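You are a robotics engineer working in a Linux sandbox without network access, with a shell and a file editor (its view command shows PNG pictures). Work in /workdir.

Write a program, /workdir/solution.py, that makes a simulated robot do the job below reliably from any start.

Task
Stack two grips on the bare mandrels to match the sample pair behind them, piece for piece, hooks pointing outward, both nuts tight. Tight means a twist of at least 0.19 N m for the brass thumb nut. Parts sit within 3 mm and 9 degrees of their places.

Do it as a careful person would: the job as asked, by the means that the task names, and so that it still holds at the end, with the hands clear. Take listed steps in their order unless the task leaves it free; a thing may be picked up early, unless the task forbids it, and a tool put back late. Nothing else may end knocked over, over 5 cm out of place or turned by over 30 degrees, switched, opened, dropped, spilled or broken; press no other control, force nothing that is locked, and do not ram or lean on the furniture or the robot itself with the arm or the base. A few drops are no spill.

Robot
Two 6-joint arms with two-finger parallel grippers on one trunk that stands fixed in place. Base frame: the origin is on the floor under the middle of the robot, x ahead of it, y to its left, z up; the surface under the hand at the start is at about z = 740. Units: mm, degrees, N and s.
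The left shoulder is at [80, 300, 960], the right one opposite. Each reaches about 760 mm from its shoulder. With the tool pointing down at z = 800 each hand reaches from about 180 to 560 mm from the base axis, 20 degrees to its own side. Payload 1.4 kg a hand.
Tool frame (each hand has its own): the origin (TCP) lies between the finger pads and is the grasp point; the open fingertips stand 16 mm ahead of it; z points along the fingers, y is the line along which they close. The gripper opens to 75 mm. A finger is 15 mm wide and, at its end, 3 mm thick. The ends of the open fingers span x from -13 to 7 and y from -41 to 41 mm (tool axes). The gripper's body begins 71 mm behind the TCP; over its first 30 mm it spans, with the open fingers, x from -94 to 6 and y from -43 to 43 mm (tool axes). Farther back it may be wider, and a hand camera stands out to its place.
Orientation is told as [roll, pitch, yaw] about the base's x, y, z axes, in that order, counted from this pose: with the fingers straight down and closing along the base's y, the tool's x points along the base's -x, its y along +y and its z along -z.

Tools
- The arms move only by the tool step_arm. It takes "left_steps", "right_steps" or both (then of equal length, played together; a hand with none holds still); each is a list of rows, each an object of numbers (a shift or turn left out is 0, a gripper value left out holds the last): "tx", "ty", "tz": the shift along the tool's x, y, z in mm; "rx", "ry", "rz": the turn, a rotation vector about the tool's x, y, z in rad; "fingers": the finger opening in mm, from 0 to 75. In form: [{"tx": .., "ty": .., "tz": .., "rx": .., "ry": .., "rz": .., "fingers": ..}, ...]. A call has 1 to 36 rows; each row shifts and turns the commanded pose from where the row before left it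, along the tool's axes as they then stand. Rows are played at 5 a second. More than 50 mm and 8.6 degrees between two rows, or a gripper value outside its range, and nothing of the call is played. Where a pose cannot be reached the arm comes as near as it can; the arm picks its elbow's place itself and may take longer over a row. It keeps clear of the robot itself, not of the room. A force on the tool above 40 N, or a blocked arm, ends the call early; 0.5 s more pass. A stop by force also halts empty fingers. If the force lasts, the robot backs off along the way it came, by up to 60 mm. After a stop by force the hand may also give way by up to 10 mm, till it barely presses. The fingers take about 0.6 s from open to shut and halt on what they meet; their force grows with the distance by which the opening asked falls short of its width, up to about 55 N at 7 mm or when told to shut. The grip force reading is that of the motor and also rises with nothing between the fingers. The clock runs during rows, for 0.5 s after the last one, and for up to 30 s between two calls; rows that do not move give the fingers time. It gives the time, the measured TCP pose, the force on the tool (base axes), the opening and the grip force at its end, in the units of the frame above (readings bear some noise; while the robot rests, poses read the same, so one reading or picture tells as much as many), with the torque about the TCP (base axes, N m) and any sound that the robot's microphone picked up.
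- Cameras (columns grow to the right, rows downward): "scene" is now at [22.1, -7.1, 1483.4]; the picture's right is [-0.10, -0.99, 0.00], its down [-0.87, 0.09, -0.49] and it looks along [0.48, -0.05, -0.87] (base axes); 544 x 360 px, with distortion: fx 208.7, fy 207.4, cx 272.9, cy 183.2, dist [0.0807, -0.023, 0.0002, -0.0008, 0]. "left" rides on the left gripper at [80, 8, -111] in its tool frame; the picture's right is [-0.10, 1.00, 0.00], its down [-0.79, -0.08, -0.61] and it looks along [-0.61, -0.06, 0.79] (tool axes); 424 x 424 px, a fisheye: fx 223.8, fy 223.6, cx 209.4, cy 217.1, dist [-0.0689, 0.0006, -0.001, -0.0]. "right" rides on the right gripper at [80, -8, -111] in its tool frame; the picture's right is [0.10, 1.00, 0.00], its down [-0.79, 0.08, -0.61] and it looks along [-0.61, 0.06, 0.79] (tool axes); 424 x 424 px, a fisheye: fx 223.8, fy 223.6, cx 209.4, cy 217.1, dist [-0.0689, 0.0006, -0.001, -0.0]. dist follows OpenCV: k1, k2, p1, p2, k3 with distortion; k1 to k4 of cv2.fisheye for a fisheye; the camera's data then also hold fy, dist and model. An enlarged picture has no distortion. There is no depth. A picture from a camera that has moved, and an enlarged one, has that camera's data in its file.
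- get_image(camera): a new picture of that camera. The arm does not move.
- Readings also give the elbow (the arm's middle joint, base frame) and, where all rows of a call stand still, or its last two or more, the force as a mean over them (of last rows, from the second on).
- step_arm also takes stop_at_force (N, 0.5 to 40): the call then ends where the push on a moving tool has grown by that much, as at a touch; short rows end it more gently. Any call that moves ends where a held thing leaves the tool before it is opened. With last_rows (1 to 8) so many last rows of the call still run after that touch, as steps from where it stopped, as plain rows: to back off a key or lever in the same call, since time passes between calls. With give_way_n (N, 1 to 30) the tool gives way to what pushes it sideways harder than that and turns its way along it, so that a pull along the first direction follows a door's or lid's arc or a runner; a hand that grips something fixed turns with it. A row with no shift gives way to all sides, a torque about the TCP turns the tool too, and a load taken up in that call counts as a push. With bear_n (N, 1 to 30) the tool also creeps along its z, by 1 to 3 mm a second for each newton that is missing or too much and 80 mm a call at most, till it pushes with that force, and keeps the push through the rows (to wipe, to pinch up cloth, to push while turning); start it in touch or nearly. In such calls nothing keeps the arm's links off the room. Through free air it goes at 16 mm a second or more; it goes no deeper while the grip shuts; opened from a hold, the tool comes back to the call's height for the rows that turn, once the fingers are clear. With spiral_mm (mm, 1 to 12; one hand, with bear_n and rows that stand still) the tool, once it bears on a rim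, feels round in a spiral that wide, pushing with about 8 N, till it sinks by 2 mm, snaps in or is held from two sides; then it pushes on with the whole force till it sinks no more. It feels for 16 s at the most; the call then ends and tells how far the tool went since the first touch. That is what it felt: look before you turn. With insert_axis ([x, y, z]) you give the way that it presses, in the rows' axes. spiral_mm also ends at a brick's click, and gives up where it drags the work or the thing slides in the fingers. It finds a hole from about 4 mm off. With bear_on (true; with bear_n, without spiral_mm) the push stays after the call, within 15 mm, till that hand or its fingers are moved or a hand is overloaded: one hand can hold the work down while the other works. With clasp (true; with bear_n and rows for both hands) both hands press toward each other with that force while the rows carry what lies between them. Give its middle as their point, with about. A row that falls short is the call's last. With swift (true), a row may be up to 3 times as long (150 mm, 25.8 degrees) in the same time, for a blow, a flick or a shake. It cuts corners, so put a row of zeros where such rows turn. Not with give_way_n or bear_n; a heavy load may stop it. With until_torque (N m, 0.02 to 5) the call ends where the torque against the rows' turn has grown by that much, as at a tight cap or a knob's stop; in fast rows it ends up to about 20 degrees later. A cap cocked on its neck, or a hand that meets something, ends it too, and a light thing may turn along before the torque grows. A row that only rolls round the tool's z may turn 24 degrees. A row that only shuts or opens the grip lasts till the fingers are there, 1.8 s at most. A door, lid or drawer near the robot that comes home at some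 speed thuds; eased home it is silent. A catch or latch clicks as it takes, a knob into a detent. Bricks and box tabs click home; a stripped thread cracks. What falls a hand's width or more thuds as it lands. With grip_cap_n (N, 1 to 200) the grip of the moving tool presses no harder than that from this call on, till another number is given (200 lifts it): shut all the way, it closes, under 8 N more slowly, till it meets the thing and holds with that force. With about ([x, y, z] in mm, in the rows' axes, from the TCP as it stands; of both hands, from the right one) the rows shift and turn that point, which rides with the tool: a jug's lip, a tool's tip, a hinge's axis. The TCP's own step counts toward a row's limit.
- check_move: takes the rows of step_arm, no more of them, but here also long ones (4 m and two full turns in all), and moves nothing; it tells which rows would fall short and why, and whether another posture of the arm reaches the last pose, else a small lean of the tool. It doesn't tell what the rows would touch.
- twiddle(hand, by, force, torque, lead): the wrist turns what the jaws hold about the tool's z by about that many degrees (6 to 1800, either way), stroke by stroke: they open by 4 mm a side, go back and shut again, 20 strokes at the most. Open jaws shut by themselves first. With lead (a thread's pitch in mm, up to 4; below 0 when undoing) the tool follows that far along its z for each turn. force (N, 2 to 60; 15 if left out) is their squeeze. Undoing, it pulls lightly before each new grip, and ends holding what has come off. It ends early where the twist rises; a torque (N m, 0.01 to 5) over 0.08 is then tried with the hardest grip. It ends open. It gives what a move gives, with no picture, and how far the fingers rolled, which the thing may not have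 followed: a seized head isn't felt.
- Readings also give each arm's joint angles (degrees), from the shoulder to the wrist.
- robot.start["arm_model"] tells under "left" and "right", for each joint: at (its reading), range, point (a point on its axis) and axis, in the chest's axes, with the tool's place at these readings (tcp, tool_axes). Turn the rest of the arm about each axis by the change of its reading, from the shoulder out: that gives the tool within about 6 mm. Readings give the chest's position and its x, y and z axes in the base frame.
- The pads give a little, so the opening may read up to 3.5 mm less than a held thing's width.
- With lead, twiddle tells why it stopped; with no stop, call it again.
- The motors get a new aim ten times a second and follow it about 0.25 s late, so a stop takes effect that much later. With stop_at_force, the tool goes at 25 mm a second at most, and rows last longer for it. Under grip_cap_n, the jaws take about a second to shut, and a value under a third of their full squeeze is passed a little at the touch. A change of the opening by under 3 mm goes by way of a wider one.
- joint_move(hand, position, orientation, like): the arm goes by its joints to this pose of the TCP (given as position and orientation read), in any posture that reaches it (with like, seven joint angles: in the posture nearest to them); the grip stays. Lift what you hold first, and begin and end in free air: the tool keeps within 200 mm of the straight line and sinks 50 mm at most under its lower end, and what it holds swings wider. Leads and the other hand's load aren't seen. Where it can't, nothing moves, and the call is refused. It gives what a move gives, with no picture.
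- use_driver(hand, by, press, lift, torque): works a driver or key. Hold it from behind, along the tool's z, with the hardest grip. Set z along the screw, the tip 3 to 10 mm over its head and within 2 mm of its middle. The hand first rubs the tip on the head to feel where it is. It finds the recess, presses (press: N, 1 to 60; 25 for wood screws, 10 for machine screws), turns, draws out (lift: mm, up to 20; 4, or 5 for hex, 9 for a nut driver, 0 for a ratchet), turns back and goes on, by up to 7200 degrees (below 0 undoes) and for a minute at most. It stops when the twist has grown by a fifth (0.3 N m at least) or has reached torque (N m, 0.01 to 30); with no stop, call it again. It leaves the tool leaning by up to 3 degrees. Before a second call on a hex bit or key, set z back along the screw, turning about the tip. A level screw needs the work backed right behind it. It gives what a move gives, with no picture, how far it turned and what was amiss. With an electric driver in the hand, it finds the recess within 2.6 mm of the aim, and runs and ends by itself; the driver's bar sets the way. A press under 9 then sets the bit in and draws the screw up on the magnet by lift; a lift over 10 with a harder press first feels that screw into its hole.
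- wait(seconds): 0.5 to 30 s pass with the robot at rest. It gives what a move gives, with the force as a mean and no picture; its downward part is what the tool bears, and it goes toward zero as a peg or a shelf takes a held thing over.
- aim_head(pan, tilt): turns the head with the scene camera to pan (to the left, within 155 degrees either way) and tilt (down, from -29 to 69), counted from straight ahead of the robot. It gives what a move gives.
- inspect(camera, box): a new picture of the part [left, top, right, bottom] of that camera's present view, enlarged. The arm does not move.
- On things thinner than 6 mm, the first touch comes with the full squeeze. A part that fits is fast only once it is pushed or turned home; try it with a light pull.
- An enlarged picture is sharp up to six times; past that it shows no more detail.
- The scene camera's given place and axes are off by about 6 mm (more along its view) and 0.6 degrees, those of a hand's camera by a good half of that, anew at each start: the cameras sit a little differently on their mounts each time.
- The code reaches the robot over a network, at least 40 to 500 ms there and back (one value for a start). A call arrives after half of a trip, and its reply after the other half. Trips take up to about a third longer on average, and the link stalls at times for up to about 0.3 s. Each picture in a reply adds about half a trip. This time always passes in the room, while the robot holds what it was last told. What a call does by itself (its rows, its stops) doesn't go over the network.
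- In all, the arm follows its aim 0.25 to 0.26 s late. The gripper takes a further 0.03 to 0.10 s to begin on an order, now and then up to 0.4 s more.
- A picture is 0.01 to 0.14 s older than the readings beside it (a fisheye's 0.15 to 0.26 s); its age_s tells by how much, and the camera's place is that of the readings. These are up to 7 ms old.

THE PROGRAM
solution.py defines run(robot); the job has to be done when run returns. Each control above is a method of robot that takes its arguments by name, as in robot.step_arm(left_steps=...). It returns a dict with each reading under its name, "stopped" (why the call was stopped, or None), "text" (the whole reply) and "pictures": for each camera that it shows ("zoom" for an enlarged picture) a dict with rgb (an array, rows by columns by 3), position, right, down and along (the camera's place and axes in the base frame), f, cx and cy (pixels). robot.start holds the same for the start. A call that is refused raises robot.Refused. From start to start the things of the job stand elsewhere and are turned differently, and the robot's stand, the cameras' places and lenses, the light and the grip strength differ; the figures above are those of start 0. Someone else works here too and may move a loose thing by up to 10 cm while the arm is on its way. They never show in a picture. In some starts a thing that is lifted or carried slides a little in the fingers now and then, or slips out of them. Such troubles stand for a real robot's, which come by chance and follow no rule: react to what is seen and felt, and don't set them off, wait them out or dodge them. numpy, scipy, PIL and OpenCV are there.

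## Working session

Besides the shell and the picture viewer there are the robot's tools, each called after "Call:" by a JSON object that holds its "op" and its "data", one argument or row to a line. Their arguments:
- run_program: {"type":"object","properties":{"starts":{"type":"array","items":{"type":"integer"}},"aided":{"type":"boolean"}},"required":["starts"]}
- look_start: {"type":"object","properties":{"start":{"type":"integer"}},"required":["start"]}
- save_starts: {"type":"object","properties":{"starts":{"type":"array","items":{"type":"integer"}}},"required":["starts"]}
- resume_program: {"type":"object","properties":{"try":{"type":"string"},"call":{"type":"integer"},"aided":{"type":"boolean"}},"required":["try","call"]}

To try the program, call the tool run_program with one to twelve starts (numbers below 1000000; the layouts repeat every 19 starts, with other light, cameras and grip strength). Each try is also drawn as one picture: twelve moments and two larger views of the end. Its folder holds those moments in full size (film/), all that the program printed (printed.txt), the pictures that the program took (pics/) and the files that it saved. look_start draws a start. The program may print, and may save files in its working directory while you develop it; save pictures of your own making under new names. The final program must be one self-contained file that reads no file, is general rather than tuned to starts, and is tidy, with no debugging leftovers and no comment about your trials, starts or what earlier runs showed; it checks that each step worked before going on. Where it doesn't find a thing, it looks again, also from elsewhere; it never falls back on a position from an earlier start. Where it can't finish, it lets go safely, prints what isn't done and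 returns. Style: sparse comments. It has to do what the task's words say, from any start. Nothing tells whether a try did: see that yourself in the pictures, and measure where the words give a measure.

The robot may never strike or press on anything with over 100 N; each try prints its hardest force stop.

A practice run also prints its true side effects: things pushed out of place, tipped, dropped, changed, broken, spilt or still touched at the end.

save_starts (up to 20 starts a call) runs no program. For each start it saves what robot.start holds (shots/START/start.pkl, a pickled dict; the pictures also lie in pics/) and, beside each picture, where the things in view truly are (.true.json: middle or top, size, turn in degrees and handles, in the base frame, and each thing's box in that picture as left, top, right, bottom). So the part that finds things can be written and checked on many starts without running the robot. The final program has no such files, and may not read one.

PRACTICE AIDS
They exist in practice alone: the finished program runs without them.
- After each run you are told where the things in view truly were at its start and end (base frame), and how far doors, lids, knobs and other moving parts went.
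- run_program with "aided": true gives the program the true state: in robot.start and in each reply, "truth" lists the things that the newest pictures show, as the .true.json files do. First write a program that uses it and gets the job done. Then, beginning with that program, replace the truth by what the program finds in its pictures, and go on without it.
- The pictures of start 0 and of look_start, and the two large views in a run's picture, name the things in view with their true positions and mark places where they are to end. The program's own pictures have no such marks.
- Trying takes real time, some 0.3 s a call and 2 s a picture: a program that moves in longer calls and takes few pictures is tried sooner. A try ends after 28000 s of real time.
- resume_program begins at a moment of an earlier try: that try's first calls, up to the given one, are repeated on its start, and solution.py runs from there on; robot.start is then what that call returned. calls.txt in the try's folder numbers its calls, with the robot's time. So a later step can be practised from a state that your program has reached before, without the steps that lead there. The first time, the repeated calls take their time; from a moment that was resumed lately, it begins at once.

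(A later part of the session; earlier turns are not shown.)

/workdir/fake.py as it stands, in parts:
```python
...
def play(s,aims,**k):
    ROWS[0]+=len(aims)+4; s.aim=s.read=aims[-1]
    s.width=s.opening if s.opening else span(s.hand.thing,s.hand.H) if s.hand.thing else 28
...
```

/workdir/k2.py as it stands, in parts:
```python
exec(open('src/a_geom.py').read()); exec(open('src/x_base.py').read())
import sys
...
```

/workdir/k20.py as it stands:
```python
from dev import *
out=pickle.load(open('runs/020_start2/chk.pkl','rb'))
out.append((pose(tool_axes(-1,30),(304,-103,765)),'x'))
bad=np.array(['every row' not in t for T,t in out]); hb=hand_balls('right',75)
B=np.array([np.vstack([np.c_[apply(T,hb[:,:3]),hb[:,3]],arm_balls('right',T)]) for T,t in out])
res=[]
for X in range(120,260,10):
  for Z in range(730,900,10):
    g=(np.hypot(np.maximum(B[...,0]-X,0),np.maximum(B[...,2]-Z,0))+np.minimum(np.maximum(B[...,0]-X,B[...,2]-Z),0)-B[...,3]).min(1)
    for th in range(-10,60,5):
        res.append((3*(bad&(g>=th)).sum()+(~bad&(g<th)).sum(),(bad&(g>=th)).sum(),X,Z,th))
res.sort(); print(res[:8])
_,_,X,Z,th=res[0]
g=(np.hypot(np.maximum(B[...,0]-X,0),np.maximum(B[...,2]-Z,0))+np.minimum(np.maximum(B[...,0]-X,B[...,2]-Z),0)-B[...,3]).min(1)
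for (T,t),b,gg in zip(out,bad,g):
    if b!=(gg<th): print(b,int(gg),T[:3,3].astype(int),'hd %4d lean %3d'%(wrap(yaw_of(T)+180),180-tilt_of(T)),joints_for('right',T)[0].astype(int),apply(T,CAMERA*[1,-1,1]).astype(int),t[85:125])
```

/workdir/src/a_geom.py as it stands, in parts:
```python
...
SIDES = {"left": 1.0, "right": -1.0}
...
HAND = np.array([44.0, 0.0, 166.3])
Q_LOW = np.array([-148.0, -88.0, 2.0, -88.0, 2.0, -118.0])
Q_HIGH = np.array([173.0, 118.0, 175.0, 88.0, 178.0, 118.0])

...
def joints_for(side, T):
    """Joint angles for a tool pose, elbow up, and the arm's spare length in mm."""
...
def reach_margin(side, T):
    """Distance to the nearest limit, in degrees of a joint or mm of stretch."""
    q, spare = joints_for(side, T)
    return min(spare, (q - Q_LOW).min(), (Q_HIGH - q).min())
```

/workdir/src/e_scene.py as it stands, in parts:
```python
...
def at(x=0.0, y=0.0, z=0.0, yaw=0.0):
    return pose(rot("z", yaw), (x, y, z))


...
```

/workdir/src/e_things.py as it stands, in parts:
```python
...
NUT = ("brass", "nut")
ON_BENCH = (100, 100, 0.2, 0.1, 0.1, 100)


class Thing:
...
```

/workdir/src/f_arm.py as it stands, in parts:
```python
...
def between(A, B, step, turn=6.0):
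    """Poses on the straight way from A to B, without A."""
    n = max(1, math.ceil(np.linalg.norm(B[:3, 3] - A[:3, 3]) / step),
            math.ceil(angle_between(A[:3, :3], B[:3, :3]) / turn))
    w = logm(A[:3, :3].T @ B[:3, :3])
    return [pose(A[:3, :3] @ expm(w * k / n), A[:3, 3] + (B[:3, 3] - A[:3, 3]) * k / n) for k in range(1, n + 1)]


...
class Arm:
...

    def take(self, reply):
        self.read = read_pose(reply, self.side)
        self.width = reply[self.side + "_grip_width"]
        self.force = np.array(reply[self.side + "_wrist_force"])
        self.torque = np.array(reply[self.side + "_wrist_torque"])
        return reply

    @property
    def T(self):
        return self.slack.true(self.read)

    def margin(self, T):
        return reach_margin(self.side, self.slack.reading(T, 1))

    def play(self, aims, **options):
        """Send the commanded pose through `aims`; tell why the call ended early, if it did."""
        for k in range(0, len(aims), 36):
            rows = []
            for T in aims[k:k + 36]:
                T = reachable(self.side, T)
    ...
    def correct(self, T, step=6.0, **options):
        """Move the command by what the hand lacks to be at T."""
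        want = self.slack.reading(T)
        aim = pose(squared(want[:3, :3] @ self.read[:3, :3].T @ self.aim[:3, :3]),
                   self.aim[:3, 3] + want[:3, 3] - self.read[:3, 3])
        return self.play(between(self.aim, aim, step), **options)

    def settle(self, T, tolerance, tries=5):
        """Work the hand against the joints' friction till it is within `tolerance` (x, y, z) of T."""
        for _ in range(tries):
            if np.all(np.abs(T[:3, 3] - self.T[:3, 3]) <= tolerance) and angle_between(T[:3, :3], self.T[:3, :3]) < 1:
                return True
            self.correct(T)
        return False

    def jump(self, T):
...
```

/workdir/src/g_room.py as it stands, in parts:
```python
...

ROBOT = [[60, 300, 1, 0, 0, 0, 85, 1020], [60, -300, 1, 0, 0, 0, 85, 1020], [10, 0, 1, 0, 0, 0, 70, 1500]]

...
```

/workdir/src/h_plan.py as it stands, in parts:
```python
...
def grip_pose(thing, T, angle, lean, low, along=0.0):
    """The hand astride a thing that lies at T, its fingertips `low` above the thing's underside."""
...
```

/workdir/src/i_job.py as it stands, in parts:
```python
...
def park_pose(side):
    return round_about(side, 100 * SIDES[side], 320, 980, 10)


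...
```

```bash
cd /workdir && ls runs; for r in 011 012 013 014; do echo == $r; wc -l runs/${r}_start0/printed.txt; done; grep -v "^shut" runs/014_start0/printed.txt | cut -c1-220 | head -40; sed -n 1,95p src/x_lib.py | grep -n -A8 "def turn"
```

```text
002_start1
003_start0
004_start1
004_start5
005_start0
006_start0
007_start0
008_start0
009_start19
009_start20
009_start21
009_start22
009_start23
009_start24
009_start25
009_start26
009_start27
009_start28
010_start0
011_start0
012_start0
013_start0
014_start0
015_start0
015_start2
015_start3
016_start0
017_start0
018_start0
019_start0
019_start1
019_start2
020_start2
== 011
117 runs/011_start0/printed.txt
== 012
30 runs/012_start0/printed.txt
== 013
40 runs/013_start0/printed.txt
== 014
84 runs/014_start0/printed.txt
x 0.61 [-0.1 -1.6  0.9  0.   0.   0. ] 
fix score 0.48 off [ 0.8 -2.3  1.8 -0.7  0.3 -0.1] spread [1.3 1.4 1.2 0.4 0.3 0.3] sd [0.22, 1.65, 2.09, 1.46, 0.29, 0.24]
pre 0.61 [-1.4 -0.8  0.1  0.1 -0.1  0. ] [([495.0, -60.0, 896.0], 13.0)]
cw         t 149.3 T [493.8 -61.8 908.6] lag [-0.4  1.2 -0.7] [0.6 0.4 0.2]  F [-6.6 -5.3 -0.8] M [13. -3.  8.] w 24.1 15.9  
cw         t 162.4 T [494.6 -62.4 908.3] lag [-0.5 -0.1  0.9] [0.4 0.2 0.2]  F [-4.3 -1.4  0. ] M [11. -9.  2.] w 24.1 16.0  
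cw         t 175.0 T [494.1 -62.1 906.7] lag [-0.8 -0.3 -0.4] [ 0.4  0.5 -0.1]  F [-8.8 -5.9 -0.5] M [12. -9.  8.] w 24.0 16.2  
s2 0.60 [-1.1 -1.3 -0.8 -0.  -0.   0. ] [([495.0, -60.0, 895.0], 13.0)]
cw         t 188.5 T [494.9 -62.4 907.2] lag [ 0.5 -0.4 -0.6] [0.3 0.3 0.2]  F [ 0.  -0.4  1. ] M [ 8. -6.  3.] w 24.3 16.3  
cw         t 201.4 T [494.7 -62.  905.7] lag [-1.  -0.6 -3.7] [0.1 0.9 0.3]  F [-5.3 -4.9 -0.1] M [ 2. -2.  7.] w 24.3 16.2  
cw         t 213.5 T [494.  -62.  906.4] lag [-0.7 -0.8 -0.7] [0.5 0.4 0.1]  F [-2.3 -1.9 -0.4] M [3. 6. 9.] w 24.3 15.8  
s5 0.59 [-1.1 -1.4 -1.6 -0.  -0.1  0. ] [([495.0, -60.0, 894.0], 13.0)]
cw         t 227.1 T [493.1 -60.9 906.5] lag [-1.4 -1.  -1.2] [-0.1  0.6  0.4]  F [-9.6 -7.3  0. ] M [17. -7.  9.] w 24.2 16.2  
cw         t 240.2 T [495.  -63.3 907.8] lag [ 0.1 -2.2 -2.9] [ 0.1  0.7 -0.1]  F [-1.8 -3.1 -0.2] M [  7. -13.   9.] w 24.1 16.7  
cw         t 253.2 T [494.5 -61.8 907.2] lag [-1.3 -2.3  1.5] [-0.   0.3  0.1]  F [-5.6 -5.1  0.3] M [ 8. -2.  5.] w 23.8 16.5  
s8 0.60 [-1.5 -1.7 -3.2  0.   0.   0. ] [([495.0, -60.0, 893.0], 15.0)]
cw         t 267.6 T [494.2 -61.5 903.8] lag [-1.4 -2.1 -1.7] [-0.1  0.7  0.2]  F [-2.8 -2.7  0.3] M [ 7. -5.  0.] w 24.1 16.7  
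cw         t 280.7 T [495.1 -62.4 908.1] lag [-1.4 -0.1 -1.3] [0.5 1.  0.2]  F [-5.  -3.7 -0.2] M [ 9. -8.  6.] w 24.3 16.2  
cw         t 293.4 T [494.7 -62.  905.8] lag [-1.  -1.4  0.3] [0.2 0.6 0.4]  F [-2.2 -2.   0.4] M [1. 8. 5.] w 24.1 16.2  
s11 0.53 [-1.1 -2.1 -3.4 -0.2 -0.1  0. ] [([495.0, -60.0, 892.0], 17.0)]
cw         t 305.9 T [494.8 -63.1 902.5] lag [-0.6 -2.9 -3.4] [-0.1  1.2  0. ]  F [-11.2  -8.4   0.1] M [ 14. -14.   8.] w 24.1 16.9  
cw         t 319.7 T [494.5 -61.8 902.2] lag [-2.8 -2.  -3.5] [-0.1  1.6 -0.1]  F [-7.8 -5.3  0.5] M [ 15. -17.   4.] w 24.5 15.6  
cw         t 333.0 T [494.7 -62.3 906. ] lag [-2.2 -2.2 -3.6] [0.1 1.4 0.1]  F [-5.8 -5.  -1.2] M [16. -8.  4.] w 23.8 16.3  
s14 0.52 [-1.4 -1.8 -4.  -0.2 -0.1  0. ] [([495.0, -60.0, 891.0], 19.0)]
cw         t 346.9 T [493.9 -60.8 902.8] lag [-4.  -3.8 -2.8] [-0.3  2.2  0.3]  F [8.8 6.1 2.6] M [12.  9. -1.] w 23.9 16.9  
cw         t 360.3 T [493.6 -60.8 903.6] lag [-4.2 -3.1 -3.7] [-0.3  2.1  0.2]  F [-8.2 -5.8 -0.9] M [ 22. -13.   6.] w 24.4 16.2  
cw         t 373.8 T [494.1 -61.2 903.3] lag [-3.1 -3.6 -4.6] [-0.3  2.3  1.1]  F [2.9 2.8 0.4] M [ 5. 10. 17.] w 24.4 16.8  
s17 0.50 [-1.8 -1.  -4.6 -0.3 -0.1  0. ] [([495.0, -60.0, 890.0], 26.0)]
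cw         t 388.2 T [494.8 -61.2 907.6] lag [-3.1 -3.3 -3.9] [-0.1  4.2  7.2]  F [-0.7  0.9  1.8] M [ 68. -97. -19.] w 24.0 17.3  
cw         t 401.6 T [500.8 -65.9 905.6] lag [ 0.2 -6.  -6.7] [0.1 2.7 9.8]  F [-4.2 -4.1  1.2] M [ 10. -13.  23.] w 24.1 17.8  
cw         t 414.7 T [498.7 -64.2 905.9] lag [-2.9 -4.  -6.7] [ 0.5  2.9 11.6]  F [5.4 4.6 2.5] M [11.  1. 11.] w 24.2 18.5  
s20 0.50 [-2.4 -0.5 -4.7 -0.3 -0.2  0. ] [([495.0, -60.0, 890.0], 19.0)]
cw         t 429.7 T [511.5 -76.5 909.5] lag [0. 0. 0.] [0. 0. 0.]  F [9.5 6.  1.3] M [-10.   5.  -6.] w 0.0 23.9 stopped in row 20 (right hand): the held thing left the tool; the commanded pose is now the measured one 
t score 0.54 off [-1.6  2.6 -1.2 -0.   0.  -0.1]
touch0     t 445.8 T [ 314.6 -298.7  758.8] lag [-0.2  4.8  7.9] [0.7 0.1 0.1] err [-0.2  4.9  2.8] F [-2.1 -0.3  7.8] M [-12.  -8.   2.] w 50.1 0.0  
t score 0.54 off [-0.3 -0.3 -1.   0.3  0.   0.6]
   now     t 445.8 T [ 314.4 -298.8  759.2] lag [-0.2  4.8  7.9] [0.7 0.1 0.1] err [-0.3  4.8  3.2] F [-2.1 -0.3  7.8] M [-12.  -8.   2.] w 50.1 0.0  
   tips in ring frame [4.6 3.8 4.6 3.9]
t score 0.49 off [-0.6 -2.4  0.8  1.  -0.   0.9]
touch20    t 451.9 T [ 310.7 -299.9  760.4] lag [-0.9  3.1  8.2] [0.1 0.  0.2] err [-0.8  3.2  3.2] F [-4.9  1.3 17.4] M [-42.   6.  -8.] w 49.9 0.1  
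t score 0.50 off [ 0.6  0.5 -0.4  0.9  0.   0.9]
92:def turn(A,c,deg,dz=0,step=6,**kw):
93-    n=int(math.ceil(abs(deg)/step)); T0=A.slack.true(A.aim)
94-    path=[pose(None,c+[0,0,dz*k/n])@at(yaw=deg*k/n)@pose(None,-c)@T0 for k in range(1,n+1)]
95-    return A.play([A.slack.reading(T) for T in path],**kw)
```

```bash
cd /workdir && export OMP_NUM_THREADS=1 && python3 k20.py | cut -c1-200
```

```text
[(np.int64(12), np.int64(2), 150, 840, 10), (np.int64(12), np.int64(2), 160, 850, 0), (np.int64(12), np.int64(2), 170, 860, -10), (np.int64(13), np.int64(1), 120, 840, 40), (np.int64(13), np.int64(2),
False -5 [ 266 -467  760] hd   40 lean  42 [-56  25 135  25  47 -99] [ 160 -567  789] 
True 34 [ 245 -346  850] hd    2 lean  38 [-22 -40 165  19  74 -20] [ 103 -361  890]  by 10.0 mm and 1.0 degrees; no clear po
False 3 [ 263 -474  790] hd -135 lean   4 [-52  17 133  29  85  82] [ 312 -414  916] 
False -7 [ 261 -471  790] hd   41 lean  42 [ -57   20  132   34   48 -101] [ 158 -573  820] 
False 5 [ 249 -481  760] hd -134 lean  13 [-44  20 136  22 103  89] [ 322 -394  856] 
True 113 [ 240 -393  950] hd  -36 lean  46 [-20 -52 149  37 102  11] [ 117 -311  969]  by 52.0 mm and 12.0 degrees; no clear p
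False -4 [ 249 -495  790] hd   -8 lean  29 [-52   7 147   2  70 -39] [ 115 -482  851] 
False -6 [ 235 -486  760] hd   49 lean  22 [ -51   21  135   27   67 -102] [ 159 -588  837] 
```

```bash
cd /workdir && cp -r src old/src_v2 && python3 - <<'EOF'
import re
def sub(fn,a,b,n=1):
    s=open(fn).read(); assert s.count(a)>=1,(fn,a); open(fn,'w').write(s.replace(a,b) if n==0 else s.replace(a,b,n))
sub('src/a_geom.py','Q_LOW = np.array([-148.0, -88.0, 2.0, -88.0, 2.0, -118.0])','Q_LOW = np.array([-148.0, -38.0, 2.0, -88.0, 2.0, -118.0])')
sub('src/a_geom.py','Q_HIGH = np.array([173.0, 118.0, 175.0, 88.0, 178.0, 118.0])','Q_HIGH = np.array([173.0, 118.0, 165.0, 88.0, 178.0, 118.0])')
sub('src/g_room.py','ROBOT = [[60, 300, 1, 0, 0, 0, 85, 1020], [60, -300, 1, 0, 0, 0, 85, 1020], [10, 0, 1, 0, 0, 0, 70, 1500]]',
'''ROBOT = [[60, 300, 1, 0, 0, 0, 85, 1020], [60, -300, 1, 0, 0, 0, 85, 1020], [10, 0, 1, 0, 0, 0, 70, 1500],
         [0, 0, 1, 0, 168, 450, 0, 858]]''')
sub('src/f_arm.py','''    def margin(self, T):''','''    @property
    def lag(self):
        return np.linalg.norm(self.read[:3, 3] - self.aim[:3, 3])

    def margin(self, T):''')
sub('src/f_arm.py','''                return True
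            self.correct(T)
        return False
''','''                break
            stop = self.correct(T)
            if stop:
                return stop
        return None
''')
sub('src/f_arm.py','''        return self.play(between(self.aim, aim, step), **options)

    def settle''','''        return self.play(between(self.aim, aim, step), **options) or ("it fell short" if self.lag > 20 else None)

    def settle''')
sub('src/e_things.py','ON_BENCH = (100, 100, 0.2, 0.1, 0.1, 100)\n','')
EOF
cat > k21.py <<'EOF'
from dev import *
for side in SIDES: print(joints_for(side,park_pose(side)))
# stroke ranges
nut=Thing(NUT,np.eye(4))
for x,y in ((495,-60),(495,0),(510,40),(495,60),(495,160),(445,240),(445,360),(520,-10)):
    out=[]
    for side in SIDES:
        for lean in (10,15,20,25,30,35,40):
            ok=[reach_margin(side,grip_pose(nut,at(x,y,756+131),a,lean,4.5))>8 for a in range(-180,180,5)]
            runs=''.join('1' if o else '0' for o in ok); m=max(runs.split('0'),key=len)
            if len(m)>5: out.append('%s%d:%d..%d'%(side[0],lean,-180+5*runs.find(m),-185+5*(runs.find(m)+len(m))))
    print(x,y,*out)
EOF
export OMP_NUM_THREADS=1; python3 k21.py; python3 fake.py q 19 20 21 22 23 24 25 26 27 28
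```

```text
(array([-100.  ,   10.79,   91.85,   67.36,   90.  ,    0.  ]), 115.22373933344232)
(array([-100.  ,   10.79,   91.85,   67.36,   90.  ,    0.  ]), 115.22373933344232)
495 -60 l30:-75..-5 l35:-85..5 l40:-95..15 r15:-30..90 r20:-40..100 r25:-45..100 r30:-45..105 r35:-45..105 r40:-45..105
495 0 l20:-65..-5 l25:-85..20 l30:-95..25 l35:-100..30 l40:-105..35 r20:5..65 r25:-20..85 r30:-25..95 r35:-30..100 r40:-35..105
510 40 l20:-75..15 l25:-90..30 l30:-95..35 l35:-100..40 l40:-100..40 r30:5..70 r35:-10..85 r40:-15..90
495 60 l15:-90..30 l20:-100..40 l25:-100..45 l30:-105..45 l35:-105..45 l40:-105..45 r30:5..75 r35:-5..85 r40:-15..95
495 160 l10:-120..85 l15:-110..75 l20:-110..70 l25:-105..70 l30:-105..70 l35:-100..65 l40:-100..65
445 240 l10:-120..100 l15:-115..95 l20:-110..95 l25:-110..90 l30:-105..90 l35:-105..85 l40:-100..85
445 360 l10:-100..120 l15:-95..115 l20:-95..110 l25:-90..110 l30:-90..105 l35:-85..105 l40:-85..100
520 -10 l25:-55..-15 l30:-75..10 l35:-85..20 l40:-90..25 r25:-5..70 r30:-20..85 r35:-25..90 r40:-30..95
19 [9, 8] picks 25 retries 0 sim 819 s cpu 33 
20 [9, 8] picks 22 retries 0 sim 690 s cpu 40 
21 [9, 8] picks 24 retries 0 sim 733 s cpu 26 
22 [9, 8] picks 24 retries 0 sim 812 s cpu 35 
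23 [9, 5] picks 19 retries 0 sim 638 s cpu 26 no way to get the next piece
24 [8, 8] picks 24 retries 0 sim 770 s cpu 31 no way to get the next piece
25 [9, 8] picks 22 retries 0 sim 696 s cpu 23 
26 [9, 8] picks 23 retries 0 sim 705 s cpu 28 
27 [9, 8] picks 25 retries 0 sim 795 s cpu 35 
28 [9, 8] picks 25 retries 0 sim 848 s cpu 21 
```

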